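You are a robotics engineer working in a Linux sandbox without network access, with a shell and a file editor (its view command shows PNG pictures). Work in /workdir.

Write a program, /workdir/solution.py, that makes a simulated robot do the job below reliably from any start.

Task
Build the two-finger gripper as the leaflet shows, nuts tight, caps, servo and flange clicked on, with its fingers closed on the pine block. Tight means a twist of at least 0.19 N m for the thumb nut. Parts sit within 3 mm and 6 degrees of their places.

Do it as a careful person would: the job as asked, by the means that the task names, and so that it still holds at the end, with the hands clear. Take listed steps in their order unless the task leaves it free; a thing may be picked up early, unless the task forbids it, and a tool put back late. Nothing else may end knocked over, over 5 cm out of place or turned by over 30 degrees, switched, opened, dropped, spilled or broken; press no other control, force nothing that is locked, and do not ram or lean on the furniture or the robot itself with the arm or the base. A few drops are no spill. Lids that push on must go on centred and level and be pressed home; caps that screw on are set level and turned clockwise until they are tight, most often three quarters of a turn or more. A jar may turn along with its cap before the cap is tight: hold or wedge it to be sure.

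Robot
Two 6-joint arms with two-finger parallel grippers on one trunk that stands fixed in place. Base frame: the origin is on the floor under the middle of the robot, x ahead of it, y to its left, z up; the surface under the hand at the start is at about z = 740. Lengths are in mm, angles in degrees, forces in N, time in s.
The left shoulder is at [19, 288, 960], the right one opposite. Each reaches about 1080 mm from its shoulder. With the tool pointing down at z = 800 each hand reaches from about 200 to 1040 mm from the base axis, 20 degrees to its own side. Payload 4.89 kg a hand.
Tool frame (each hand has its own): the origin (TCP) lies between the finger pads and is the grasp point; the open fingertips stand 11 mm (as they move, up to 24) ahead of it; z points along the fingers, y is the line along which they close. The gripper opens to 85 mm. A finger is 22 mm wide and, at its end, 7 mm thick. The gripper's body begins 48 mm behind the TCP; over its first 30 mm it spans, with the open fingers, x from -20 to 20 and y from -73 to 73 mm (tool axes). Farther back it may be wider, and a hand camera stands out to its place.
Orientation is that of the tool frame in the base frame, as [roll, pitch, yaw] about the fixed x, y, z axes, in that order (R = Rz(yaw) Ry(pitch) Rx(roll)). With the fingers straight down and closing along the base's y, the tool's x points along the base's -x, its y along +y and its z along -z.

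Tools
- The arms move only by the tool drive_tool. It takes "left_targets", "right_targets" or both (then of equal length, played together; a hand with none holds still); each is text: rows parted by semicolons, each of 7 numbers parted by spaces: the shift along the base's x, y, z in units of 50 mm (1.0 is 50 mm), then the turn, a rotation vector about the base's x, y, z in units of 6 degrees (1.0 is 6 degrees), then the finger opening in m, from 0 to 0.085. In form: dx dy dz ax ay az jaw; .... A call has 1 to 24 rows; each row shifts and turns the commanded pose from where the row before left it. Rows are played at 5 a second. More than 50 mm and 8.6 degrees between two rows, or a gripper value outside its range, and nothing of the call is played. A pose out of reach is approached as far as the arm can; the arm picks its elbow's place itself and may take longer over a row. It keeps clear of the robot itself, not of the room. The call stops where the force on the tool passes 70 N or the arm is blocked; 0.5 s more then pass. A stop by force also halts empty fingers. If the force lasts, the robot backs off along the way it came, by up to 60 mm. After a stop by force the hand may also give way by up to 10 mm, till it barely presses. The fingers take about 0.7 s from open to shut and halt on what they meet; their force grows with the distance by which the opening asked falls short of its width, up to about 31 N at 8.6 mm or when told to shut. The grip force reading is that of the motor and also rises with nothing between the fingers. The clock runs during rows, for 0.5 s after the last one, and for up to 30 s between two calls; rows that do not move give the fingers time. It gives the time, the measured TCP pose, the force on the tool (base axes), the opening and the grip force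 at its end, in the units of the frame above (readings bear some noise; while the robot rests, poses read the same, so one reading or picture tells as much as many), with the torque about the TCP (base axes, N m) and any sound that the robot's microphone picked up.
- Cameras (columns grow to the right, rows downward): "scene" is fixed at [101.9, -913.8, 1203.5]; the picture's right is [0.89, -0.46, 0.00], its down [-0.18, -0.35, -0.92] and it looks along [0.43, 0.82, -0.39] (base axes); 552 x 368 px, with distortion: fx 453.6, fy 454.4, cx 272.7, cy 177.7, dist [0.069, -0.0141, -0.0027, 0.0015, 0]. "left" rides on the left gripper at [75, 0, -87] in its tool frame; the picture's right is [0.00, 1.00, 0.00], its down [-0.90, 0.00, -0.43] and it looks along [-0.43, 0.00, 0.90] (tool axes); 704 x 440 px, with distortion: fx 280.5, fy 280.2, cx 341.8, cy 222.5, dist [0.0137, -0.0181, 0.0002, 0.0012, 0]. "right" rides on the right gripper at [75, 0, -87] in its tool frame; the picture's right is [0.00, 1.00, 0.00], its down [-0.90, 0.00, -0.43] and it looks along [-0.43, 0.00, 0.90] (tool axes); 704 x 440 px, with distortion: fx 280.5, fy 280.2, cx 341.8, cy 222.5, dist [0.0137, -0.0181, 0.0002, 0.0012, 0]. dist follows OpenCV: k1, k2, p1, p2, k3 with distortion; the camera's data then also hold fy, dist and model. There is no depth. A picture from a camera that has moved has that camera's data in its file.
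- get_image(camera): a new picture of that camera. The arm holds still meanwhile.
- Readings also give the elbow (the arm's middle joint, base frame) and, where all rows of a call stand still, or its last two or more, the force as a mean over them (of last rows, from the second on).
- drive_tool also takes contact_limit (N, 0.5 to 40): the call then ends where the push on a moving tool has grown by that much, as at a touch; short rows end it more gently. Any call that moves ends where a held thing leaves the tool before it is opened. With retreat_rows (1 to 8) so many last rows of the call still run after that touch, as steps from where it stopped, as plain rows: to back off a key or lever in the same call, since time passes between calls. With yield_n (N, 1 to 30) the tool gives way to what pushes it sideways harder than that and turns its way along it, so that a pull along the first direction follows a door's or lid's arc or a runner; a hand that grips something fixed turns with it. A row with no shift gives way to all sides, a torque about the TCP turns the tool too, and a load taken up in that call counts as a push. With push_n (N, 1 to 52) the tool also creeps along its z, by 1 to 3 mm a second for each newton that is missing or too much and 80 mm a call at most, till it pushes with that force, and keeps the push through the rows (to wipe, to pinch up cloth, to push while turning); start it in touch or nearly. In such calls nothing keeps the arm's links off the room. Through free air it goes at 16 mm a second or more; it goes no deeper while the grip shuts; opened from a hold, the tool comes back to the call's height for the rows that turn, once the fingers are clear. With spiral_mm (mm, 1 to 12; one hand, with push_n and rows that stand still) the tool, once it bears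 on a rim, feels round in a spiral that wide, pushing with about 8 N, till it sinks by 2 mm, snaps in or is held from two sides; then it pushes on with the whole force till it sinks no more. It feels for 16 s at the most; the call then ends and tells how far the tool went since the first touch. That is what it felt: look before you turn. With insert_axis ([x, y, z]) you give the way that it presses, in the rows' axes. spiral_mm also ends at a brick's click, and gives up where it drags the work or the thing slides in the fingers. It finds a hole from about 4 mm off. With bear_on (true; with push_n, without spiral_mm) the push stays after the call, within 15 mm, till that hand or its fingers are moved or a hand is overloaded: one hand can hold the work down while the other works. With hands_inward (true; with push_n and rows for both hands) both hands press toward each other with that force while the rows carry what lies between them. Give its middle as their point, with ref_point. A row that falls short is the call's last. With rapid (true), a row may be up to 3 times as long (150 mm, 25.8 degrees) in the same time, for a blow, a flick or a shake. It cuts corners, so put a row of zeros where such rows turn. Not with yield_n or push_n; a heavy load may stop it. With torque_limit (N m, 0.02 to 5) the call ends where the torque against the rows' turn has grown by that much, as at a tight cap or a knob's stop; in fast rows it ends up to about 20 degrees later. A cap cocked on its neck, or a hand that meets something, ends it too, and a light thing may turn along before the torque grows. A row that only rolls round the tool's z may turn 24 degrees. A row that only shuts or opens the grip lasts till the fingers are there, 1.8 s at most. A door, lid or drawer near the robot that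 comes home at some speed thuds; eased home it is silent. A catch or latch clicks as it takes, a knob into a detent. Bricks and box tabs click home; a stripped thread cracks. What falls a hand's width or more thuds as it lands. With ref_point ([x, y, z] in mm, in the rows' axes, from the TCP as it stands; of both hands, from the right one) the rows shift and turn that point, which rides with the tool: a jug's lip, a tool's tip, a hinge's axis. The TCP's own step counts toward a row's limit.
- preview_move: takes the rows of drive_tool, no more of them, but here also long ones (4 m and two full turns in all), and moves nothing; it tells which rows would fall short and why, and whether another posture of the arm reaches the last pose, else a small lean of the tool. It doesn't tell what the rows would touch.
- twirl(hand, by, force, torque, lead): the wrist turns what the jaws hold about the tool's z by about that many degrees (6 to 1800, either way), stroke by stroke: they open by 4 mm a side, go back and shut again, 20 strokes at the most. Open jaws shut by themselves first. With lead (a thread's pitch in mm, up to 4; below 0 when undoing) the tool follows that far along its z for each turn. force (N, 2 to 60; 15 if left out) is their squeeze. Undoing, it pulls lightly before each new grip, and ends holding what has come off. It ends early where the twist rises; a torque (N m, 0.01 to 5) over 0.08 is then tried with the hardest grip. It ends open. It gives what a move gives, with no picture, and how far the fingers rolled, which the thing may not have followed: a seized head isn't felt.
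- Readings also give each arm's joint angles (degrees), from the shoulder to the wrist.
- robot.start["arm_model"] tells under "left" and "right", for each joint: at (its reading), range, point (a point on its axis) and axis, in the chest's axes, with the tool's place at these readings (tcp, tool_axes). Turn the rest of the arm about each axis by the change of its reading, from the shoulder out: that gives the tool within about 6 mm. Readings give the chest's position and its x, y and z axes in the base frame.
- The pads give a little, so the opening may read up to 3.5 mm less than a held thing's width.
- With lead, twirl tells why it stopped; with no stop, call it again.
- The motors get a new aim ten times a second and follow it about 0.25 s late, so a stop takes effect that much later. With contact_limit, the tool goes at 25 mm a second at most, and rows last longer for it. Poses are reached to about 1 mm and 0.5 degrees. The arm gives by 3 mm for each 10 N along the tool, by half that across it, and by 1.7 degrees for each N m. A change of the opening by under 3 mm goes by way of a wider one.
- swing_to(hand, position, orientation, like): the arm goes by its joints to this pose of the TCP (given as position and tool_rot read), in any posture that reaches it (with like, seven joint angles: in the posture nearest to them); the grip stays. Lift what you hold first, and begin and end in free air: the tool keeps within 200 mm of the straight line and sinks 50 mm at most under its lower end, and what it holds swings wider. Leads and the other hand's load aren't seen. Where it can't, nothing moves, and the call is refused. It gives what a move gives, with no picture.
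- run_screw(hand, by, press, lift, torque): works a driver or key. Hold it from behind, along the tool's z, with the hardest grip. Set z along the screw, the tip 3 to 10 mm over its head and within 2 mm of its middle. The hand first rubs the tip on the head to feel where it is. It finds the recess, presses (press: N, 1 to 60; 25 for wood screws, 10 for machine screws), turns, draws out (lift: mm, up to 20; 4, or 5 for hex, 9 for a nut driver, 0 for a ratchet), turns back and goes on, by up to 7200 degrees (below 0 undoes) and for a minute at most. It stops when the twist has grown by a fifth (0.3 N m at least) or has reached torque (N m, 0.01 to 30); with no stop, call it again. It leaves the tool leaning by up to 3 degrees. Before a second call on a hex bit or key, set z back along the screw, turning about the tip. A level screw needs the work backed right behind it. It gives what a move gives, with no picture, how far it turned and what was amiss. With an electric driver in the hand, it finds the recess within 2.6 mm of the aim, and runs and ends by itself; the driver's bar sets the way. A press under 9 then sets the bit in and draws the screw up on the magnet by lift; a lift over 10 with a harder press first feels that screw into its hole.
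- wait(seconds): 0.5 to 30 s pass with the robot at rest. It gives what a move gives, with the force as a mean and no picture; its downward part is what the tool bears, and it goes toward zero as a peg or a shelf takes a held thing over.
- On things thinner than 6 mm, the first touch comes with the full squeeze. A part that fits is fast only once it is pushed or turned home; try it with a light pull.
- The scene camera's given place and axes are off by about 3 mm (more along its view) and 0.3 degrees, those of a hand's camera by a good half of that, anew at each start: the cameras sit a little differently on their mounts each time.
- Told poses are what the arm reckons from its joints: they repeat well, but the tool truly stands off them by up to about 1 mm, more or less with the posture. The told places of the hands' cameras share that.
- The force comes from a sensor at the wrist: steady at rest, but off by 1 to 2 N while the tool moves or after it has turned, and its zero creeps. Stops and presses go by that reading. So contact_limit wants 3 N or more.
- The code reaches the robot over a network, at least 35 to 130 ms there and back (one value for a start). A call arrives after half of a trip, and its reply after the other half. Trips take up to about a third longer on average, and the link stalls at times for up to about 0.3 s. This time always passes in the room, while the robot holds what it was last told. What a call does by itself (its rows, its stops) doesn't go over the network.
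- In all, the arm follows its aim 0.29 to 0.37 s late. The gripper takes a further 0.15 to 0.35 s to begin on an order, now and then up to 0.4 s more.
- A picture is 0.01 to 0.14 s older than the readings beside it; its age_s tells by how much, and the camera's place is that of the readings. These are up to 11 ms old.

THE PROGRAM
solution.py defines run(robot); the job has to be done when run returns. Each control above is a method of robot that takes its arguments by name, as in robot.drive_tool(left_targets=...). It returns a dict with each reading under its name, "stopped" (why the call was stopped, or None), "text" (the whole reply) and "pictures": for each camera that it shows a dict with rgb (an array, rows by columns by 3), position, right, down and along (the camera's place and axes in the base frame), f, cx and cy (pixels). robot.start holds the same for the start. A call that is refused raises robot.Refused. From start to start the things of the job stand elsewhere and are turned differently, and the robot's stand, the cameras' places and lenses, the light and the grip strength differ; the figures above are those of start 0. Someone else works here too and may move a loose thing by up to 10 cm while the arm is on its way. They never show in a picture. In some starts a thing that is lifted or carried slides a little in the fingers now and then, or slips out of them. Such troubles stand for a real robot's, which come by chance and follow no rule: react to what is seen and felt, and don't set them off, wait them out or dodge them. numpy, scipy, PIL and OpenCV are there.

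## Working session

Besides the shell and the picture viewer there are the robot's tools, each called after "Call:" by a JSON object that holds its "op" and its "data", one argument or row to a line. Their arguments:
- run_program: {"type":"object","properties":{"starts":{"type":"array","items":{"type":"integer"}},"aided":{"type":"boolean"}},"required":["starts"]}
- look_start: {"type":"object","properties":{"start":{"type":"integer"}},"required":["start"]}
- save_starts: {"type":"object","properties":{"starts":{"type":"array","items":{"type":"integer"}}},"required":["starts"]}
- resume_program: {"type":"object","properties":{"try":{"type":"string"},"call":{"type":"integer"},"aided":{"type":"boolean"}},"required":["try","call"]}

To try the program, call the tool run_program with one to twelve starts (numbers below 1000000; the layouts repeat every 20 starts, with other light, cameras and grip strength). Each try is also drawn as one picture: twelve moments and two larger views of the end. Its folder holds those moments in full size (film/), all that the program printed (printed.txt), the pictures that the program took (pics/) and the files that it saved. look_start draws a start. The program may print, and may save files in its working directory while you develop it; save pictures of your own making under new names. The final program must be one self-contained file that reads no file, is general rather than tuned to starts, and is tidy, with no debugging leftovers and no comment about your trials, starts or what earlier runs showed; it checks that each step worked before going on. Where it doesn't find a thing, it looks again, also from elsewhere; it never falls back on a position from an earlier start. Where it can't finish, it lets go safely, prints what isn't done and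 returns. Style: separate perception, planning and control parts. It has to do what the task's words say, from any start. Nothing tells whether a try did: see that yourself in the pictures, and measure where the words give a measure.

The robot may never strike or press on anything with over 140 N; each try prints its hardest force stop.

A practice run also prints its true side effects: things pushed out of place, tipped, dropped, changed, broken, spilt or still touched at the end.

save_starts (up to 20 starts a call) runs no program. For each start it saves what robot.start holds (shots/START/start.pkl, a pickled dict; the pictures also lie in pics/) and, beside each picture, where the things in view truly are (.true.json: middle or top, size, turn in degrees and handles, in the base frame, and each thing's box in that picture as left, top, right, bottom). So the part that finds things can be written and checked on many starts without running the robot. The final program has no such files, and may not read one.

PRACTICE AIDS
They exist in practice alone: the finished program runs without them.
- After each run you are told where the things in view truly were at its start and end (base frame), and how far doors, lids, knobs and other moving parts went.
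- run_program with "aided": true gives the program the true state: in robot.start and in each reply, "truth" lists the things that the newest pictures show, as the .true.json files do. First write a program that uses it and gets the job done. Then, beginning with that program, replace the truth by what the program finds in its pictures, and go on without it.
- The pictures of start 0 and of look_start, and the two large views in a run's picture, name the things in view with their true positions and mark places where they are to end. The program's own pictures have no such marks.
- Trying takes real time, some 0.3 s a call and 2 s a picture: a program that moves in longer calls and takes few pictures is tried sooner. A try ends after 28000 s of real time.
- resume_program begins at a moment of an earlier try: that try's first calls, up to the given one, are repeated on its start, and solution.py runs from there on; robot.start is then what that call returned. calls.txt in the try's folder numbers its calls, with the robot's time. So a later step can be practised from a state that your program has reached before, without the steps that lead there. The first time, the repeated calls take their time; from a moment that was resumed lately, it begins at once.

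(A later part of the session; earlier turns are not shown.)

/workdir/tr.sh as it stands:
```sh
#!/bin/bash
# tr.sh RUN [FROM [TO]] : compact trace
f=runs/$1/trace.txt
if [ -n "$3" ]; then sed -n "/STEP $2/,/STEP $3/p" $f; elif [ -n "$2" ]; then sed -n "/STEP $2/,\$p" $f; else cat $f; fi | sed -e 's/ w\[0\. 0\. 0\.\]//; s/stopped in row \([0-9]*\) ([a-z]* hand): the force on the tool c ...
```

Call:
{"op": "run_program", "data": {
  "starts": [124,125,126,127,128,129,130,131,132,133,134,135]
}}

```text
start 124: the program ran to its end; ended at 1506 s after 631 calls; force stops 0; side effects: none; picture: runs/037_start124/film.png
truly, at the start (base frame, mm): blue gear link middle [666.0, 301.0, 754.0], turned 8.0 degrees; plain link middle [580.0, 242.0, 754.0], turned 92.0 degrees; blue finger middle [494.0, 173.0, 756.0], turned -102.0 degrees; finger pad middle [413.0, 395.0, 752.0], turned -30.0 degrees; red gear link middle [661.0, -362.0, 754.0], turned -167.0 degrees; plain link middle [457.0, -537.0, 754.0], turned -161.0 degrees; red finger middle [527.0, -455.0, 756.0], turned -87.0 degrees; finger pad middle [474.0, -343.0, 752.0], turned -13.0 degrees; drive pinion middle [415.0, -105.0, 752.0], turned 158.0 degrees; gear cover middle [420.0, 193.0, 747.0], turned -89.0 degrees; pine block middle [729.0, -537.0, 786.0], turned 39.0 degrees; pivot cap middle [451.0, 47.0, 748.0], turned 22.0 degrees; pivot cap middle [598.0, 375.0, 748.0], turned 71.0 degrees; thumb nut middle [502.0, 296.0, 749.0], turned -5.0 degrees; pivot cap middle [479.0, -11.0, 748.0], turned 174.0 degrees; pivot cap middle [475.0, -432.0, 748.0], turned -18.0 degrees
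truly, at the end (base frame, mm): blue gear link middle [628.0, -76.0, 770.0], turned -59.0 degrees; plain link middle [621.0, -120.0, 770.0], turned -59.0 degrees; blue finger middle [640.0, -161.0, 782.0], turned -91.0 degrees; finger pad middle [632.0, -206.0, 788.0], turned 90.0 degrees; red gear link middle [561.0, -75.0, 770.0], turned -121.0 degrees; plain link middle [569.0, -120.0, 770.0], turned -121.0 degrees; red finger middle [549.0, -161.0, 782.0], turned -89.0 degrees; finger pad middle [557.0, -205.0, 788.0], turned 90.0 degrees; gear cover middle [595.0, -48.0, 774.0], turned -90.0 degrees; pine block middle [595.0, -225.0, 796.0], turned 90.0 degrees; pivot cap middle [647.0, -107.0, 784.0], turned -33.0 degrees; pivot cap middle [555.0, -144.0, 784.0], turned 36.0 degrees; thumb nut middle [595.0, 22.0, 783.0], turned 2.0 degrees; pivot cap middle [635.0, -144.0, 784.0], turned 134.0 degrees; pivot cap middle [542.0, -107.0, 784.0], turned 19.0 degrees; thumb nut middle [595.0, -118.0, 783.0], turned 151.0 degrees
calls 631 step end real 1894

start 125: the program ran to its end; ended at 1286 s after 552 calls; force stops 0; side effects: none; picture: runs/037_start125/film.png
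truly, at the start (base frame, mm): blue gear link middle [602.0, 268.0, 754.0], turned 118.0 degrees; plain link middle [662.0, -93.0, 754.0], turned -68.0 degrees; blue finger middle [433.0, 262.0, 756.0], turned -75.0 degrees; finger pad middle [394.0, 136.0, 752.0], turned 0.0 degrees; red gear link middle [619.0, -269.0, 754.0], turned -131.0 degrees; plain link middle [351.0, -253.0, 754.0], turned -90.0 degrees; red finger middle [577.0, -485.0, 756.0], turned 55.0 degrees; finger pad middle [392.0, -539.0, 752.0], turned 37.0 degrees; drive pinion middle [514.0, 277.0, 752.0], turned -75.0 degrees; gear cover middle [429.0, 433.0, 747.0], turned -20.0 degrees; pine block middle [436.0, -402.0, 786.0], turned 85.0 degrees; pivot cap middle [366.0, 298.0, 748.0], turned 41.0 degrees; pivot cap middle [353.0, 259.0, 748.0], turned -175.0 degrees; thumb nut middle [377.0, -56.0, 749.0], turned -78.0 degrees; pivot cap middle [407.0, -120.0, 748.0], turned 53.0 degrees; pivot cap middle [451.0, -282.0, 748.0], turned -66.0 degrees
truly, at the end (base frame, mm): blue gear link middle [578.0, 24.0, 770.0], turned -59.0 degrees; plain link middle [571.0, -21.0, 770.0], turned -59.0 degrees; blue finger middle [590.0, -61.0, 782.0], turned -91.0 degrees; finger pad middle [507.0, -105.0, 788.0], turned -90.0 degrees; red gear link middle [512.0, 24.0, 770.0], turned -121.0 degrees; plain link middle [519.0, -20.0, 770.0], turned -121.0 degrees; red finger middle [499.0, -61.0, 782.0], turned -90.0 degrees; gear cover middle [545.0, 52.0, 774.0], turned -90.0 degrees; pine block middle [545.0, -125.0, 796.0], turned 90.0 degrees; pivot cap middle [505.0, -44.0, 784.0], turned -53.0 degrees; pivot cap middle [493.0, -7.0, 784.0], turned -135.0 degrees; thumb nut middle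 [545.0, -18.0, 783.0], turned -85.0 degrees; pivot cap middle [585.0, -44.0, 784.0], turned 43.0 degrees; pivot cap middle [598.0, -7.0, 784.0], turned -105.0 degrees; thumb nut middle [545.0, 122.0, 783.0], turned -114.0 degrees; servo motor middle [557.0, 67.0, 796.0], turned -90.0 degrees
calls 552 step end real 1669

start 126: the program ran to its end; ended at 1398 s after 581 calls; force stops 0; side effects: none; picture: runs/037_start126/film.png
truly, at the start (base frame, mm): blue gear link middle [738.0, 333.0, 754.0], turned 31.0 degrees; plain link middle [727.0, 26.0, 754.0], turned 117.0 degrees; blue finger middle [537.0, 233.0, 756.0], turned -120.0 degrees; finger pad middle [400.0, -81.0, 752.0], turned 27.0 degrees; red gear link middle [699.0, -302.0, 754.0], turned -87.0 degrees; plain link middle [409.0, -183.0, 754.0], turned 90.0 degrees; red finger middle [692.0, -494.0, 756.0], turned -119.0 degrees; finger pad middle [452.0, 53.0, 752.0], turned 105.0 degrees; drive pinion middle [384.0, -277.0, 752.0], turned -137.0 degrees; gear cover middle [534.0, 418.0, 747.0], turned 142.0 degrees; pine block middle [516.0, -504.0, 786.0], turned -19.0 degrees; pivot cap middle [646.0, 182.0, 748.0], turned -54.0 degrees; pivot cap middle [390.0, 125.0, 748.0], turned 157.0 degrees; thumb nut middle [486.0, -141.0, 749.0], turned 162.0 degrees; pivot cap middle [368.0, -167.0, 748.0], turned -118.0 degrees; pivot cap middle [462.0, -378.0, 748.0], turned -33.0 degrees
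truly, at the end (base frame, mm): blue gear link middle [628.0, -26.0, 770.0], turned -60.0 degrees; plain link middle [621.0, -71.0, 770.0], turned -60.0 degrees; blue finger middle [640.0, -112.0, 782.0], turned -91.0 degrees; finger pad middle [632.0, -156.0, 788.0], turned 90.0 degrees; red gear link middle [562.0, -25.0, 770.0], turned -121.0 degrees; plain link middle [569.0, -70.0, 770.0], turned -121.0 degrees; red finger middle [549.0, -111.0, 782.0], turned -90.0 degrees; finger pad middle [557.0, -155.0, 788.0], turned -90.0 degrees; gear cover middle [595.0, 2.0, 774.0], turned -90.0 degrees; pine block middle [594.0, -175.0, 796.0], turned 90.0 degrees; pivot cap middle [634.0, -95.0, 784.0], turned -110.0 degrees; pivot cap middle [646.0, -58.0, 784.0], turned -139.0 degrees; thumb nut middle [595.0, -68.0, 783.0], turned 149.0 degrees; pivot cap middle [554.0, -94.0, 784.0], turned -75.0 degrees; pivot cap middle [543.0, -57.0, 784.0], turned 26.0 degrees; thumb nut middle [595.0, 72.0, 783.0], turned 8.0 degrees
calls 581 step end real 1844

start 127: the program ran to its end; ended at 1146 s after 492 calls; force stops 0; side effects: none; picture: runs/037_start127/film.png
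truly, at the start (base frame, mm): blue gear link middle [514.0, 304.0, 754.0], turned -6.0 degrees; plain link middle [639.0, 130.0, 754.0], turned -63.0 degrees; blue finger middle [354.0, 383.0, 756.0], turned 103.0 degrees; finger pad middle [345.0, 252.0, 752.0], turned -75.0 degrees; red gear link middle [602.0, -346.0, 754.0], turned -80.0 degrees; plain link middle [407.0, -335.0, 754.0], turned 126.0 degrees; red finger middle [411.0, -248.0, 756.0], turned 178.0 degrees; finger pad middle [289.0, -231.0, 752.0], turned 132.0 degrees; drive pinion middle [298.0, 122.0, 752.0], turned 108.0 degrees; gear cover middle [553.0, 427.0, 747.0], turned 166.0 degrees; pine block middle [451.0, -498.0, 786.0], turned -17.0 degrees; pivot cap middle [407.0, 360.0, 748.0], turned -92.0 degrees; pivot cap middle [564.0, 223.0, 748.0], turned 145.0 degrees; thumb nut middle [369.0, 32.0, 749.0], turned 81.0 degrees; pivot cap middle [393.0, 201.0, 748.0], turned 39.0 degrees; pivot cap middle [650.0, -210.0, 748.0], turned 43.0 degrees
truly, at the end (base frame, mm): blue gear link middle [528.0, 24.0, 770.0], turned -58.0 degrees; plain link middle [521.0, -21.0, 770.0], turned -58.0 degrees; blue finger middle [541.0, -61.0, 782.0], turned -91.0 degrees; finger pad middle [533.0, -105.0, 788.0], turned 90.0 degrees; red gear link middle [462.0, 24.0, 770.0], turned -121.0 degrees; plain link middle [469.0, -21.0, 770.0], turned -120.0 degrees; red finger middle [450.0, -62.0, 782.0], turned -89.0 degrees; finger pad middle [458.0, -106.0, 788.0], turned 90.0 degrees; gear cover middle [495.0, 52.0, 774.0], turned -90.0 degrees; pine block middle [496.0, -125.0, 796.0], turned -90.0 degrees; pivot cap middle [548.0, -7.0, 784.0], turned 138.0 degrees; pivot cap middle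 [443.0, -7.0, 784.0], turned -174.0 degrees; thumb nut middle [495.0, 122.0, 783.0], turned 164.0 degrees; pivot cap middle [455.0, -44.0, 784.0], turned 67.0 degrees; pivot cap middle [536.0, -44.0, 784.0], turned 48.0 degrees; thumb nut middle [495.0, -18.0, 783.0], turned -122.0 degrees
calls 492 step end real 1481

start 128: the program ran to its end; ended at 1354 s after 563 calls; force stops 0; side effects: none; picture: runs/037_start128/film.png
truly, at the start (base frame, mm): blue gear link middle [699.0, 241.0, 754.0], turned -142.0 degrees; plain link middle [440.0, 11.0, 754.0], turned -167.0 degrees; blue finger middle [407.0, 324.0, 756.0], turned -61.0 degrees; finger pad middle [494.0, 438.0, 752.0], turned 122.0 degrees; red gear link middle [420.0, -272.0, 754.0], turned -98.0 degrees; plain link middle [568.0, -381.0, 754.0], turned -82.0 degrees; red finger middle [446.0, -426.0, 756.0], turned -76.0 degrees; finger pad middle [514.0, -325.0, 752.0], turned 160.0 degrees; drive pinion middle [728.0, -110.0, 752.0], turned -110.0 degrees; gear cover middle [667.0, 388.0, 747.0], turned 134.0 degrees; pine block middle [620.0, -567.0, 786.0], turned 8.0 degrees; pivot cap middle [421.0, 146.0, 748.0], turned -74.0 degrees; pivot cap middle [530.0, 177.0, 748.0], turned 126.0 degrees; thumb nut middle [492.0, 294.0, 749.0], turned -44.0 degrees; pivot cap middle [647.0, -337.0, 748.0], turned -62.0 degrees; pivot cap middle [600.0, -300.0, 748.0], turned -73.0 degrees
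truly, at the end (base frame, mm): blue gear link middle [628.0, -26.0, 770.0], turned -59.0 degrees; plain link middle [569.0, -70.0, 770.0], turned -121.0 degrees; blue finger middle [640.0, -111.0, 782.0], turned -91.0 degrees; finger pad middle [557.0, -155.0, 788.0], turned -90.0 degrees; red gear link middle [562.0, -25.0, 770.0], turned -121.0 degrees; plain link middle [621.0, -70.0, 770.0], turned -60.0 degrees; red finger middle [549.0, -111.0, 782.0], turned -89.0 degrees; finger pad middle [632.0, -155.0, 788.0], turned 90.0 degrees; gear cover middle [595.0, 2.0, 774.0], turned -90.0 degrees; pine block middle [595.0, -175.0, 796.0], turned 90.0 degrees; pivot cap middle [555.0, -94.0, 784.0], turned -81.0 degrees; pivot cap middle [543.0, -57.0, 784.0], turned -180.0 degrees; thumb nut middle [595.0, 72.0, 783.0], turned -15.0 degrees; pivot cap middle [635.0, -94.0, 784.0], turned 0.0 degrees; pivot cap middle [647.0, -57.0, 784.0], turned 166.0 degrees; thumb nut middle [595.0, -68.0, 783.0], turned 176.0 degrees
calls 563 step end real 1812

start 129: the program ran to its end; ended at 1156 s after 500 calls; force stops 0; side effects: none; picture: runs/037_start129/film.png
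truly, at the start (base frame, mm): blue gear link middle [707.0, 402.0, 754.0], turned -104.0 degrees; plain link middle [535.0, 273.0, 754.0], turned -88.0 degrees; blue finger middle [673.0, 216.0, 756.0], turned -60.0 degrees; finger pad middle [530.0, 361.0, 752.0], turned -176.0 degrees; red gear link middle [678.0, -467.0, 754.0], turned -166.0 degrees; plain link middle [393.0, -538.0, 754.0], turned 37.0 degrees; red finger middle [483.0, -341.0, 756.0], turned -100.0 degrees; finger pad middle [614.0, -240.0, 752.0], turned -167.0 degrees; drive pinion middle [684.0, 78.0, 752.0], turned 42.0 degrees; gear cover middle [461.0, 486.0, 747.0], turned -21.0 degrees; pine block middle [367.0, -259.0, 786.0], turned -101.0 degrees; pivot cap middle [333.0, -91.0, 748.0], turned 139.0 degrees; pivot cap middle [435.0, -34.0, 748.0], turned -139.0 degrees; thumb nut middle [409.0, 89.0, 749.0], turned -56.0 degrees; pivot cap middle [388.0, -12.0, 748.0], turned -78.0 degrees; pivot cap middle [388.0, -61.0, 748.0], turned 59.0 degrees
truly, at the end (base frame, mm): blue gear link middle [578.0, 24.0, 770.0], turned -59.0 degrees; plain link middle [519.0, -21.0, 770.0], turned -120.0 degrees; blue finger middle [591.0, -61.0, 782.0], turned -90.0 degrees; finger pad middle [583.0, -105.0, 788.0], turned 90.0 degrees; red gear link middle [512.0, 24.0, 770.0], turned -121.0 degrees; plain link middle [571.0, -21.0, 770.0], turned -59.0 degrees; red finger middle [500.0, -61.0, 782.0], turned -89.0 degrees; finger pad middle [508.0, -105.0, 788.0], turned -90.0 degrees; gear cover middle [546.0, 52.0, 774.0], turned -90.0 degrees; pine block middle [546.0, -125.0, 796.0], turned -90.0 degrees; pivot cap middle [597.0, -7.0, 784.0], turned 145.0 degrees; pivot cap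 middle [586.0, -44.0, 784.0], turned 123.0 degrees; thumb nut middle [545.0, 122.0, 783.0], turned -5.0 degrees; pivot cap middle [493.0, -7.0, 784.0], turned -9.0 degrees; pivot cap middle [506.0, -44.0, 784.0], turned 84.0 degrees; thumb nut middle [545.0, -18.0, 783.0], turned -60.0 degrees
calls 500 step end real 1584

start 130: the program ran to its end; ended at 1307 s after 563 calls; force stops 0; side effects: none; picture: runs/037_start130/film.png
truly, at the start (base frame, mm): blue gear link middle [615.0, 294.0, 754.0], turned -102.0 degrees; plain link middle [328.0, 253.0, 754.0], turned 8.0 degrees; blue finger middle [314.0, 72.0, 756.0], turned 93.0 degrees; finger pad middle [640.0, 384.0, 752.0], turned -135.0 degrees; red gear link middle [533.0, -284.0, 754.0], turned 161.0 degrees; plain link middle [349.0, -372.0, 754.0], turned -36.0 degrees; red finger middle [427.0, -293.0, 756.0], turned 87.0 degrees; finger pad middle [323.0, -231.0, 752.0], turned 102.0 degrees; drive pinion middle [369.0, 80.0, 752.0], turned -18.0 degrees; gear cover middle [492.0, 589.0, 747.0], turned -23.0 degrees; pine block middle [591.0, -452.0, 786.0], turned -104.0 degrees; pivot cap middle [576.0, 388.0, 748.0], turned -67.0 degrees; pivot cap middle [631.0, 54.0, 748.0], turned 34.0 degrees; thumb nut middle [347.0, -82.0, 749.0], turned -66.0 degrees; pivot cap middle [274.0, -48.0, 748.0], turned -80.0 degrees; pivot cap middle [632.0, -96.0, 748.0], turned -86.0 degrees
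truly, at the end (base frame, mm): blue gear link middle [529.0, 74.0, 770.0], turned -58.0 degrees; plain link middle [469.0, 29.0, 770.0], turned -120.0 degrees; blue finger middle [540.0, -11.0, 782.0], turned -91.0 degrees; finger pad middle [532.0, -55.0, 788.0], turned 90.0 degrees; red gear link middle [462.0, 74.0, 770.0], turned -121.0 degrees; plain link middle [521.0, 30.0, 770.0], turned -59.0 degrees; red finger middle [449.0, -11.0, 782.0], turned -90.0 degrees; finger pad middle [457.0, -56.0, 788.0], turned 90.0 degrees; gear cover middle [495.0, 102.0, 774.0], turned -90.0 degrees; pine block middle [494.0, -75.0, 796.0], turned -90.0 degrees; pivot cap middle [455.0, 6.0, 784.0], turned -86.0 degrees; pivot cap middle [548.0, 43.0, 784.0], turned 40.0 degrees; thumb nut middle [495.0, 32.0, 783.0], turned -72.0 degrees; pivot cap middle [443.0, 43.0, 784.0], turned 5.0 degrees; pivot cap middle [535.0, 6.0, 784.0], turned -86.0 degrees; thumb nut middle [495.0, 172.0, 783.0], turned -103.0 degrees
calls 563 step end real 1662

start 131: the program ran to its end; ended at 1277 s after 558 calls; force stops 0; side effects: none; picture: runs/037_start131/film.png
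truly, at the start (base frame, mm): blue gear link middle [374.0, 379.0, 754.0], turned -159.0 degrees; plain link middle [507.0, 322.0, 754.0], turned -122.0 degrees; blue finger middle [415.0, 141.0, 756.0], turned -99.0 degrees; finger pad middle [501.0, 226.0, 752.0], turned -75.0 degrees; red gear link middle [565.0, -410.0, 754.0], turned 4.0 degrees; plain link middle [538.0, -316.0, 754.0], turned -179.0 degrees; red finger middle [417.0, -393.0, 756.0], turned 144.0 degrees; finger pad middle [458.0, -496.0, 752.0], turned 40.0 degrees; drive pinion middle [623.0, -116.0, 752.0], turned 81.0 degrees; gear cover middle [312.0, 36.0, 747.0], turned -101.0 degrees; pine block middle [422.0, -613.0, 786.0], turned 69.0 degrees; pivot cap middle [550.0, 153.0, 748.0], turned 121.0 degrees; pivot cap middle [512.0, 157.0, 748.0], turned -147.0 degrees; thumb nut middle [614.0, -194.0, 749.0], turned 163.0 degrees; pivot cap middle [285.0, -266.0, 748.0], turned -41.0 degrees; pivot cap middle [304.0, -565.0, 748.0], turned -57.0 degrees
truly, at the end (base frame, mm): blue gear link middle [528.0, -76.0, 770.0], turned -59.0 degrees; plain link middle [469.0, -121.0, 770.0], turned -120.0 degrees; blue finger middle [541.0, -161.0, 782.0], turned -91.0 degrees; finger pad middle [532.0, -206.0, 788.0], turned 90.0 degrees; red gear link middle [462.0, -76.0, 770.0], turned -120.0 degrees; plain link middle [521.0, -121.0, 770.0], turned -59.0 degrees; red finger middle [450.0, -161.0, 782.0], turned -90.0 degrees; finger pad middle [457.0, -206.0, 788.0], turned 90.0 degrees; gear cover middle [495.0, -48.0, 774.0], turned -90.0 degrees; pine block middle [495.0, -225.0, 796.0], turned 90.0 degrees; pivot cap middle [547.0, -107.0, 784.0], turned 128.0 degrees;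 pivot cap middle [455.0, -144.0, 784.0], turned 150.0 degrees; thumb nut middle [495.0, -118.0, 783.0], turned 149.0 degrees; pivot cap middle [535.0, -144.0, 784.0], turned -65.0 degrees; pivot cap middle [443.0, -107.0, 784.0], turned 30.0 degrees; thumb nut middle [495.0, 22.0, 783.0], turned 26.0 degrees
calls 558 step end real 1653

start 132: the program ran to its end; ended at 1430 s after 617 calls; force stops 0; side effects: none; picture: runs/037_start132/film.png
truly, at the start (base frame, mm): blue gear link middle [555.0, 632.0, 754.0], turned -161.0 degrees; plain link middle [680.0, 330.0, 754.0], turned 108.0 degrees; blue finger middle [579.0, 439.0, 756.0], turned -43.0 degrees; finger pad middle [462.0, 385.0, 752.0], turned -119.0 degrees; red gear link middle [701.0, -181.0, 754.0], turned 101.0 degrees; plain link middle [578.0, -138.0, 754.0], turned -177.0 degrees; red finger middle [505.0, -224.0, 756.0], turned -92.0 degrees; finger pad middle [526.0, -403.0, 752.0], turned 71.0 degrees; drive pinion middle [402.0, 123.0, 752.0], turned 38.0 degrees; gear cover middle [819.0, 452.0, 747.0], turned -62.0 degrees; pine block middle [601.0, -313.0, 786.0], turned -9.0 degrees; pivot cap middle [449.0, 327.0, 748.0], turned 31.0 degrees; pivot cap middle [529.0, 358.0, 748.0], turned 122.0 degrees; thumb nut middle [454.0, 38.0, 749.0], turned 132.0 degrees; pivot cap middle [381.0, -109.0, 748.0], turned 132.0 degrees; pivot cap middle [463.0, -37.0, 748.0], turned 15.0 degrees
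truly, at the end (base frame, mm): blue gear link middle [628.0, 124.0, 770.0], turned -61.0 degrees; plain link middle [621.0, 79.0, 770.0], turned -61.0 degrees; blue finger middle [640.0, 38.0, 782.0], turned -90.0 degrees; finger pad middle [557.0, -5.0, 788.0], turned 90.0 degrees; red gear link middle [562.0, 124.0, 770.0], turned -120.0 degrees; plain link middle [569.0, 79.0, 770.0], turned -121.0 degrees; red finger middle [549.0, 39.0, 782.0], turned -90.0 degrees; finger pad middle [632.0, -7.0, 788.0], turned 90.0 degrees; drive pinion middle [607.0, 177.0, 768.0], turned 99.0 degrees; gear cover middle [596.0, 152.0, 774.0], turned -90.0 degrees; pine block middle [594.0, -25.0, 796.0], turned 90.0 degrees; pivot cap middle [543.0, 93.0, 784.0], turned 73.0 degrees; pivot cap middle [555.0, 56.0, 784.0], turned 119.0 degrees; thumb nut middle [595.0, 222.0, 783.0], turned -137.0 degrees; pivot cap middle [634.0, 55.0, 784.0], turned 104.0 degrees; pivot cap middle [646.0, 92.0, 784.0], turned 18.0 degrees
calls 617 step end real 1884

start 133: the program ran to its end; ended at 1216 s after 550 calls; force stops 0; side effects: none; picture: runs/037_start133/film.png
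truly, at the start (base frame, mm): blue gear link middle [700.0, 352.0, 754.0], turned -56.0 degrees; plain link middle [639.0, 154.0, 754.0], turned -86.0 degrees; blue finger middle [508.0, 326.0, 756.0], turned -22.0 degrees; finger pad middle [350.0, 14.0, 752.0], turned -151.0 degrees; red gear link middle [587.0, -272.0, 754.0], turned -165.0 degrees; plain link middle [289.0, -35.0, 754.0], turned -109.0 degrees; red finger middle [439.0, -277.0, 756.0], turned -26.0 degrees; finger pad middle [319.0, -334.0, 752.0], turned -115.0 degrees; drive pinion middle [396.0, 295.0, 752.0], turned 89.0 degrees; gear cover middle [590.0, 471.0, 747.0], turned 1.0 degrees; pine block middle [393.0, -494.0, 786.0], turned -75.0 degrees; pivot cap middle [325.0, 195.0, 748.0], turned -31.0 degrees; pivot cap middle [351.0, 252.0, 748.0], turned -24.0 degrees; thumb nut middle [294.0, -125.0, 749.0], turned 102.0 degrees; pivot cap middle [344.0, -90.0, 748.0], turned -34.0 degrees; pivot cap middle [460.0, -350.0, 748.0], turned -174.0 degrees
truly, at the end (base frame, mm): blue gear link middle [529.0, 25.0, 770.0], turned -58.0 degrees; plain link middle [521.0, -21.0, 770.0], turned -59.0 degrees; blue finger middle [541.0, -61.0, 782.0], turned -91.0 degrees; finger pad middle [458.0, -105.0, 788.0], turned 90.0 degrees; red gear link middle [462.0, 24.0, 770.0], turned -121.0 degrees; plain link middle [469.0, -21.0, 770.0], turned -120.0 degrees; red finger middle [450.0, -61.0, 782.0], turned -89.0 degrees; finger pad middle [533.0, -105.0, 788.0], turned 90.0 degrees; gear cover middle [495.0, 52.0, 774.0], turned -90.0 degrees; pine block middle [496.0, -125.0, 796.0], turned -90.0 degrees; pivot cap middle [536.0, -44.0, 784.0], turned -83.0 degrees; pivot cap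 middle [548.0, -7.0, 784.0], turned -63.0 degrees; thumb nut middle [495.0, -18.0, 783.0], turned 76.0 degrees; pivot cap middle [455.0, -44.0, 784.0], turned -131.0 degrees; pivot cap middle [443.0, -7.0, 784.0], turned -117.0 degrees; thumb nut middle [495.0, 122.0, 783.0], turned 161.0 degrees
calls 550 step end real 1590

start 134: the program ran to its end; ended at 1416 s after 581 calls; force stops 0; side effects: none; picture: runs/037_start134/film.png
truly, at the start (base frame, mm): blue gear link middle [629.0, 376.0, 754.0], turned -133.0 degrees; plain link middle [334.0, 11.0, 754.0], turned -16.0 degrees; blue finger middle [478.0, 328.0, 756.0], turned -97.0 degrees; finger pad middle [285.0, 391.0, 752.0], turned -2.0 degrees; red gear link middle [609.0, -45.0, 754.0], turned 94.0 degrees; plain link middle [583.0, -168.0, 754.0], turned -5.0 degrees; red finger middle [567.0, -338.0, 756.0], turned -71.0 degrees; finger pad middle [356.0, -315.0, 752.0], turned -109.0 degrees; drive pinion middle [354.0, 157.0, 752.0], turned -94.0 degrees; gear cover middle [416.0, 519.0, 747.0], turned -166.0 degrees; pine block middle [496.0, -484.0, 786.0], turned 119.0 degrees; pivot cap middle [333.0, 431.0, 748.0], turned 169.0 degrees; pivot cap middle [387.0, -68.0, 748.0], turned -38.0 degrees; thumb nut middle [349.0, 297.0, 749.0], turned 162.0 degrees; pivot cap middle [333.0, -49.0, 748.0], turned -135.0 degrees; pivot cap middle [401.0, -200.0, 748.0], turned -102.0 degrees
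truly, at the end (base frame, mm): blue gear link middle [528.0, 74.0, 770.0], turned -58.0 degrees; plain link middle [469.0, 29.0, 770.0], turned -120.0 degrees; blue finger middle [541.0, -11.0, 782.0], turned -91.0 degrees; finger pad middle [532.0, -55.0, 788.0], turned 90.0 degrees; red gear link middle [462.0, 74.0, 770.0], turned -120.0 degrees; plain link middle [521.0, 30.0, 770.0], turned -59.0 degrees; red finger middle [450.0, -12.0, 782.0], turned -90.0 degrees; finger pad middle [457.0, -56.0, 788.0], turned -90.0 degrees; gear cover middle [495.0, 101.0, 774.0], turned -90.0 degrees; pine block middle [495.0, -75.0, 796.0], turned 90.0 degrees; pivot cap middle [535.0, 6.0, 784.0], turned -59.0 degrees; pivot cap middle [548.0, 43.0, 784.0], turned -33.0 degrees; thumb nut middle [495.0, 32.0, 783.0], turned 103.0 degrees; pivot cap middle [443.0, 42.0, 784.0], turned -48.0 degrees; pivot cap middle [456.0, 5.0, 784.0], turned -60.0 degrees; thumb nut middle [495.0, 172.0, 783.0], turned 42.0 degrees
calls 581 step end real 1781

start 135: the program ran to its end; ended at 1324 s after 586 calls; force stops 0; side effects: none; picture: runs/037_start135/film.png
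truly, at the start (base frame, mm): blue gear link middle [658.0, 279.0, 754.0], turned 5.0 degrees; plain link middle [795.0, 304.0, 754.0], turned -139.0 degrees; blue finger middle [548.0, 330.0, 756.0], turned -85.0 degrees; finger pad middle [761.0, 397.0, 752.0], turned -62.0 degrees; red gear link middle [728.0, -304.0, 754.0], turned 75.0 degrees; plain link middle [631.0, -470.0, 754.0], turned -65.0 degrees; red finger middle [543.0, -354.0, 756.0], turned 23.0 degrees; finger pad middle [758.0, -422.0, 752.0], turned -8.0 degrees; drive pinion middle [462.0, 215.0, 752.0], turned 157.0 degrees; gear cover middle [531.0, 481.0, 747.0], turned -31.0 degrees; pine block middle [519.0, -544.0, 786.0], turned 50.0 degrees; pivot cap middle [415.0, -49.0, 748.0], turned -124.0 degrees; pivot cap middle [679.0, 200.0, 748.0], turned -163.0 degrees; thumb nut middle [474.0, -42.0, 749.0], turned 155.0 degrees; pivot cap middle [494.0, -245.0, 748.0], turned 102.0 degrees; pivot cap middle [423.0, -258.0, 748.0], turned -78.0 degrees
truly, at the end (base frame, mm): blue gear link middle [628.0, 24.0, 770.0], turned -59.0 degrees; plain link middle [621.0, -21.0, 770.0], turned -60.0 degrees; blue finger middle [640.0, -61.0, 782.0], turned -91.0 degrees; finger pad middle [557.0, -105.0, 788.0], turned 90.0 degrees; red gear link middle [562.0, 24.0, 770.0], turned -121.0 degrees; plain link middle [569.0, -21.0, 770.0], turned -121.0 degrees; red finger middle [549.0, -61.0, 782.0], turned -90.0 degrees; gear cover middle [595.0, 52.0, 774.0], turned -90.0 degrees; pine block middle [594.0, -125.0, 796.0], turned 90.0 degrees; pivot cap middle [554.0, -44.0, 784.0], turned -84.0 degrees; pivot cap middle [635.0, -44.0, 784.0], turned -3.0 degrees; thumb nut middle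 [595.0, -18.0, 783.0], turned 133.0 degrees; pivot cap middle [647.0, -7.0, 784.0], turned 93.0 degrees; pivot cap middle [543.0, -7.0, 784.0], turned -23.0 degrees; thumb nut middle [595.0, 122.0, 783.0], turned 141.0 degrees; servo motor middle [607.0, 67.0, 796.0], turned -90.0 degrees
calls 586 step end real 1672
```

```bash
cd /workdir; for d in runs/037_start*; do echo "$d: $(grep TROUBLE $d/trace.txt | sed 's/TROUBLE //; s/the //' | tr '\n' ';')"; grep ' finger [rb]' $d/trace.txt | tail -2 | tr '\n' ' '; echo; done
```

```text
runs/037_start124: 175 gear cover doesn't sit right;212 gear cover was put down;515 finger pad has slipped;540 finger pad was put down;
 finger red [31.64 -0.03  1.  ]  finger blue [30.82  0.89  1.  ] 
runs/037_start125: 252 servo has slipped;289 servo was put down;
 finger red [31.27 -0.18  1.  ]  finger blue [31.13  0.69  1.  ] 
runs/037_start126: 129 plain link was put down;175 drive pinion has shifted in the jaws;180 drive pinion was put down;
 finger red [31.56  0.7   1.  ]  finger blue [30.26  0.38  1.  ] 
runs/037_start127: 
 finger red [30.79 -0.04  1.  ]  finger blue [31.69  0.76  1.  ] 
runs/037_start128: 286 red finger has slipped;400 pivot cap has slipped;497 finger pad has slipped;
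 finger red [31.31  0.03  1.  ]  finger blue [30.77  0.63  1.  ] 
runs/037_start129: 
 finger red [30.6  -0.34  1.  ]  finger blue [31.2  0.8  1. ] 
runs/037_start130: 416 pivot cap couldn't be taken;
 finger red [30.91  0.12  1.  ]  finger blue [31.69  0.32  1.  ] 
runs/037_start131: 83 blue gear link was put down;155 plain link was put down;
 finger red [30.65 -0.06  1.  ]  finger blue [30.68  0.84  1.  ] 
runs/037_start132: 170 gear cover has slipped;196 gear cover has slipped;341 red finger has slipped;499 finger pad has slipped;
 finger red [30.35 -0.27  1.  ]  finger blue [28.47  0.83  1.  ] 
runs/037_start133: 344 pivot cap has slipped;456 finger pad was put down;
 finger red [31.27  0.08  1.  ]  finger blue [31.62  0.14  1.  ] 
runs/037_start134: 65 red gear link was put down;414 pivot cap was put down;481 finger pad couldn't be taken;
 finger red [30.52 -0.01  1.  ]  finger blue [31.69  0.76  1.  ] 
runs/037_start135: 62 red gear link was put down;128 plain link has slipped;450 pivot cap was put down;
 finger blue [30.94  0.65  1.  ]  finger red [31.34  0.16  1.  ] 
```

```bash
cd /workdir; W=190 ./tr.sh 037_start124 "gear cover" "rear thumb" | grep -v settled | sed -n 5,50p; cat t15.py; cat runs/03[67]_start*/trace.txt | grep -o "twirl.*" | grep -o "M \[[^]]*\].*rolled: [0-9.]*" | awk '{print $4, $NF}' | tr -d ']' | sort -n | awk '{a[NR]=$0} END{print NR, a[1], "|", a[int(NR/2)], "|", a[NR]}'
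```

```text
 154 LOOK 36 ['look_from', 'approach', 'do', 'build']
 pick left [420.5 192.9 747.02] yaw -89 tilt 0 cost 0.8 gap 6 pinch [-12. 0. 1.5] 0 
 156 t285.3 l n4 d[ 1.28 0.73 -35. ] w[0. 0. 0.02] j66.0 -> [419.5 192.3 781.7] y-89.3 F [-1.8, 0.6, 0.3] o 65.5 0.1 
 157 t287.0 l n5 d[ 0. 0. -20.23] j66.0 {'cl': 5.0} -> [419.4 192.4 761.8] y-89.3 F [0.0, 0.0, 0.2] o 65.5 0.1 
 158 t288.9 l n3 d[0. 0. 0.] j42.0 -> [419.3 192.4 761.8] y-89.3 F [-0.3, 0.3, -0.2] o 53.9 22.6 
 159 LOOK 37 ['take', 'do', 'build', 'stepwise']
 held [-0.37 0.1 0.03 0. 0.14 -0.08] 0.12
 160 t290.3 l n2 d[ 0. 0. 14.] j42.0 {'cl': 14} -> [419.1 192.3 775.3] y-89.3 F [0.1, -0.2, -1.7] o 53.9 23.0 
 161 t295.0 l n18 d[ 175.46 -240.96 56.9 ] w[-0.14 -0.5 -0.75] j42.0 -> [593.9 -48.7 833. ] y-89.7 F [-0.4, -0.2, -1.2] o 53.9 23.1 
 162 t296.5 l n4 d[ 0. 0. -19.] j42.0 {'cl': 12} -> [594. -48.8 813.6] y-89.7 F [0.3, -0.1, -0.4] o 53.9 23.2 
 163 LOOK 38 ['look_at_load', 'line_up', 'h', 'mount']
 held [-2.03 -0.06 -0.74 0.01 0.32 0.03] 0.37
 followed [-0.57 -0.09 -1.33 -0. 0.66 -0.01] 0.37
 bed [-0.2 -0.02 -0.13 0.02 0.05 0. ] 0.68
 goal [594.9 -49.06 790.17] -90.04 tilt 0.59
 164 t297.7 l n1 d[-0.07 -0.41 -3.79] w[-0.65 0.05 0.01] j42.0 -> [594. -48.5 810.2] y-90.2 F [0.5, -0.1, -0.5] o 53.9 22.7 
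 165 t298.6 l n1 d[ 0.72 -0.45 0. ] w[0.09 0.28 0.13] j42.0 -> [594.4 -49.2 809.5] y-89.8 F [0.6, 0.0, -0.6] o 53.9 22.8 
 166 t299.5 l n1 d[0.3 0.08 0. ] w[ 0.01 -0.15 -0.14] j42.0 -> [594.4 -49.3 809.6] y-89.9 F [0.5, -0.1, -0.8] o 53.9 22.3 
 167 t300.4 l n1 d[0.3 0.14 0. ] w[ 0.01 -0.09 -0.08] j42.0 -> [595.5 -49.2 809.1] y-89.9 F [0.4, 0.1, -0.8] o 53.9 23.3 
 168 t301.2 l n1 d[-0.36 0.08 0. ] w[ 0.01 -0.09 -0.08] j42.0 -> [595.2 -49.2 810.2] y-90.4 F [0.4, 0.0, -0.8] o 53.9 22.5 
 169 t302.1 l n1 d[-0.18 0.08 0. ] w[-0.05 0.15 0.22] j42.0 -> [594.6 -49.6 809.8] y-89.9 F [0.5, 0.1, -0.9] o 53.9 23.0 
 170 t304.0 l n12 d[ 0. 0. -23.63] j42.0 {'cl': 7} -> [594.3 -49.4 801.9] y-89.9 F [-0.4, -0.4, 1.4] o 53.9 22.5 STOP r7 
 171 t307.1 l n12 d[ 0. 0. -17.72] j42.0 {'cl': 15} -> [594.7 -49.8 793.4] y-90.0 F [0.3, -0.5, 0.6] o 53.9 22.8 STOP r12 
 172 t308.6 l n1 d[0. 0. 0.] j60.0 -> [594.4 -49. 793.7] y-90.0 F [0.1, -0.2, -0.4] o 60.3 0.0 
 173 t309.7 l n2 d[-0.1 0.24 20. ] j60.0 -> [594.2 -48.9 813.2] y-90.0 F [0.0, 0.0, -0.8] o 60.3 0.0 
 174 t311.4 l n5 d[ 0.4 0.29 31.75] w[ 0.12 0.35 -0.14] j85.0 -> [594.2 -48.6 845.1] y-90.0 F [0.0, -0.2, -1.1] o 85.3 0.1 
 175 LOOK 39 ['look_from', 'confirm', 'mount', 'do']
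 bed [-0.32 -0.04 -0.12 0. 0.04 0.02] 0.77
 mounted gear cover [-1.08 -0.36 27.2 ] -0.16 was [ 0. 0. 27.2] 0.00 0.12
TROUBLE 175 the gear cover doesn't sit right
 176 t312.6 l n1 d[ 0.02 0.2 20. ] j85.0 -> [594.7 -48.3 865.4] y-90.0 F [0.1, -0.3, -0.7] o 85.3 0.1 
 177 t313.6 l n1 d[0. 0. 4.04] j85.0 -> [594.6 -48.3 869.3] y-90.0 F [0.1, -0.1, -0.9] o 85.3 0.0 
 178 t317.3 l n15 d[10.14 0.86 70. ] w[ 0.41 0.34 90.04] j85.0 -> [605.2 -46.9 938.7] y-0.2 F [4.0, -0.2, -1.9] o 85.3 0.1 
 179 LOOK 40 ['look_from', 'look_down', 'look_round', 'hunt']
 180 t322.8 l n21 d[-195.94 737.83 100. ] w[ 0. 0. 55.27] j85.0 -> [ 409.7 690.2 1039.1] y55.0 F [6.5, -1.0, -2.3] o 85.3 0.0 
 181 t328.6 r n24 d[ 162.56 520.08 -178.84] w[ 0. 0. 162.82] j85.0 -> [ 572.8 -169.5 860.6] y107.5 F [-0.2, -2.7, -0.4] o 85.3 0.0 
 182 t330.7 r n7 d[ 35.34 113.06 -1.16] w[ 0. 0. 35.39] j85.0 -> [607.8 -56.2 859.8] y142.9 F [-0.3, -3.1, -0.5] o 85.3 0.1 
 183 LOOK 41 ['look_from', 'look_round', 'hunt', 'find']
 184 t335.3 r n19 d[-25.78 3.19 0. ] w[ 0. 0. -120.] j85.0 -> [581.8 -53.3 859.6] y22.7 F [0.7, 0.0, 0.4] o 85.3 0.1 
 185 LOOK 42 ['look_from', 'look_round', 'hunt', 'find']
 186 t340.0 r n19 d[15.65 20.73 0. ] w[ 0. 0. -120.] j85.0 -> [597.5 -33.4 859.5] y-97.1 F [-0.3, 3.2, 0.7] o 85.3 0.2 
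 187 LOOK 43 ['look_from', 'look_round', 'hunt', 'find']
 bed [-0.45 -0.1 0.04 -0.02 -0.02 0.04] 0.76
 bed [ 0.08 0.06 0.23 -0. -0.03 0.03] 0.79
 bed [-0.07 0.04 0.17 0.03 -0.04 0.02] 0.71
 bed [-0.08 0.14 -0.1 0.03 -0.01 0. ] 0.77
from dev import *
ks=[int(k) for k in sys.argv[2:]]
import itertools
cnt=itertools.count()
V=runviews(sys.argv[1],lambda p:next(cnt) in ks)
ims=[(255*(V[k].rgb/255.)**.7).astype(np.uint8) for k in ks]
while len(ims)%2: ims.append(ims[0]*0)
Image.fromarray(np.vstack([np.hstack(ims[k:k+2]) for k in range(0,len(ims),2)])).save('tmp/a.png')
144 -0.25 900.0 | 0.0 204.0 | 0.24 900.0
```

```bash
cd /workdir; export OMP_NUM_THREADS=1; python t15.py 037_start124 36 37 38 39; W=190 ./tr.sh 037_start124 "gear cover" "rear thumb" | grep -v settled | sed -n '1,5p;51,200p' | grep "hunt \|pick\|held\|mounted\|TROUBLE\|follow" ; grep -h -A1 "LOOK.*'take'" runs/03[4-7]_start*/trace.txt | grep held | awk '{print $NF}' | sort -n | head -12 | tr '\n' ' '
```

```text
 pick left [419.22 192.17 747.02] yaw -89 tilt 0 cost 4.5 gap 6 pinch [-12. 0. 1.5] 0 
 hunt gear cover site [595.83 -47.83] -> [565.43 30.16 776.94] bed [-89.92 -30.57 37.32] tilt 28 low 10.0 grade 0.80
 hunt gear cover site [565.43 30.16] -> [565.66 30.11 777.02] bed [-89.87 -30.34 37.41] tilt 28 low 10.1 grade 0.76
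 pick left [565.66 30.11 777.02] yaw 111 tilt 27 cost 34.6 gap 6 pinch [-40. 0. 4.] 180 RELAY
 pick left [565.66 30.11 777.02] yaw 111 tilt 27 cost 34.3 gap 6 pinch [-40. 0. 4.] 180 RELAY
 held [ 0.76 0.02 -0.11 0.07 0.17 0.42] 0.74
TROUBLE 212 the gear cover was put down
 hunt gear cover site [720.16 450.02] -> [720.69 449.45 746.92] bed [-509.55 123.78 7.31] tilt 0 low -0.2 grade 0.73
 pick left [720.69 449.45 747.02] yaw -30 tilt 0 cost 7.5 gap 6 pinch [-12. 0. 1.5] 0 
 pick left [720.55 449.61 747.02] yaw -30 tilt 0 cost 4.8 gap 6 pinch [-12. 0. 1.5] 0 
 held [ 0.2 -0.01 -0.07 -0.03 0.01 -0.03] 0.49
 held [ 0.2 0.08 -1.48 -0.04 0.68 0.45] 0.37
 followed [ 0.01 -0.08 -4.84 -0.01 -0.15 -0.33] 0.77
 mounted gear cover [ 0.6 0.18 27.2 ] 0.03 was [ 0. 0. 27.2] 0.00 0.74
0.12 0.24 0.28 0.36 0.41 0.41 0.42 0.42 0.43 0.44 0.44 0.44 
```

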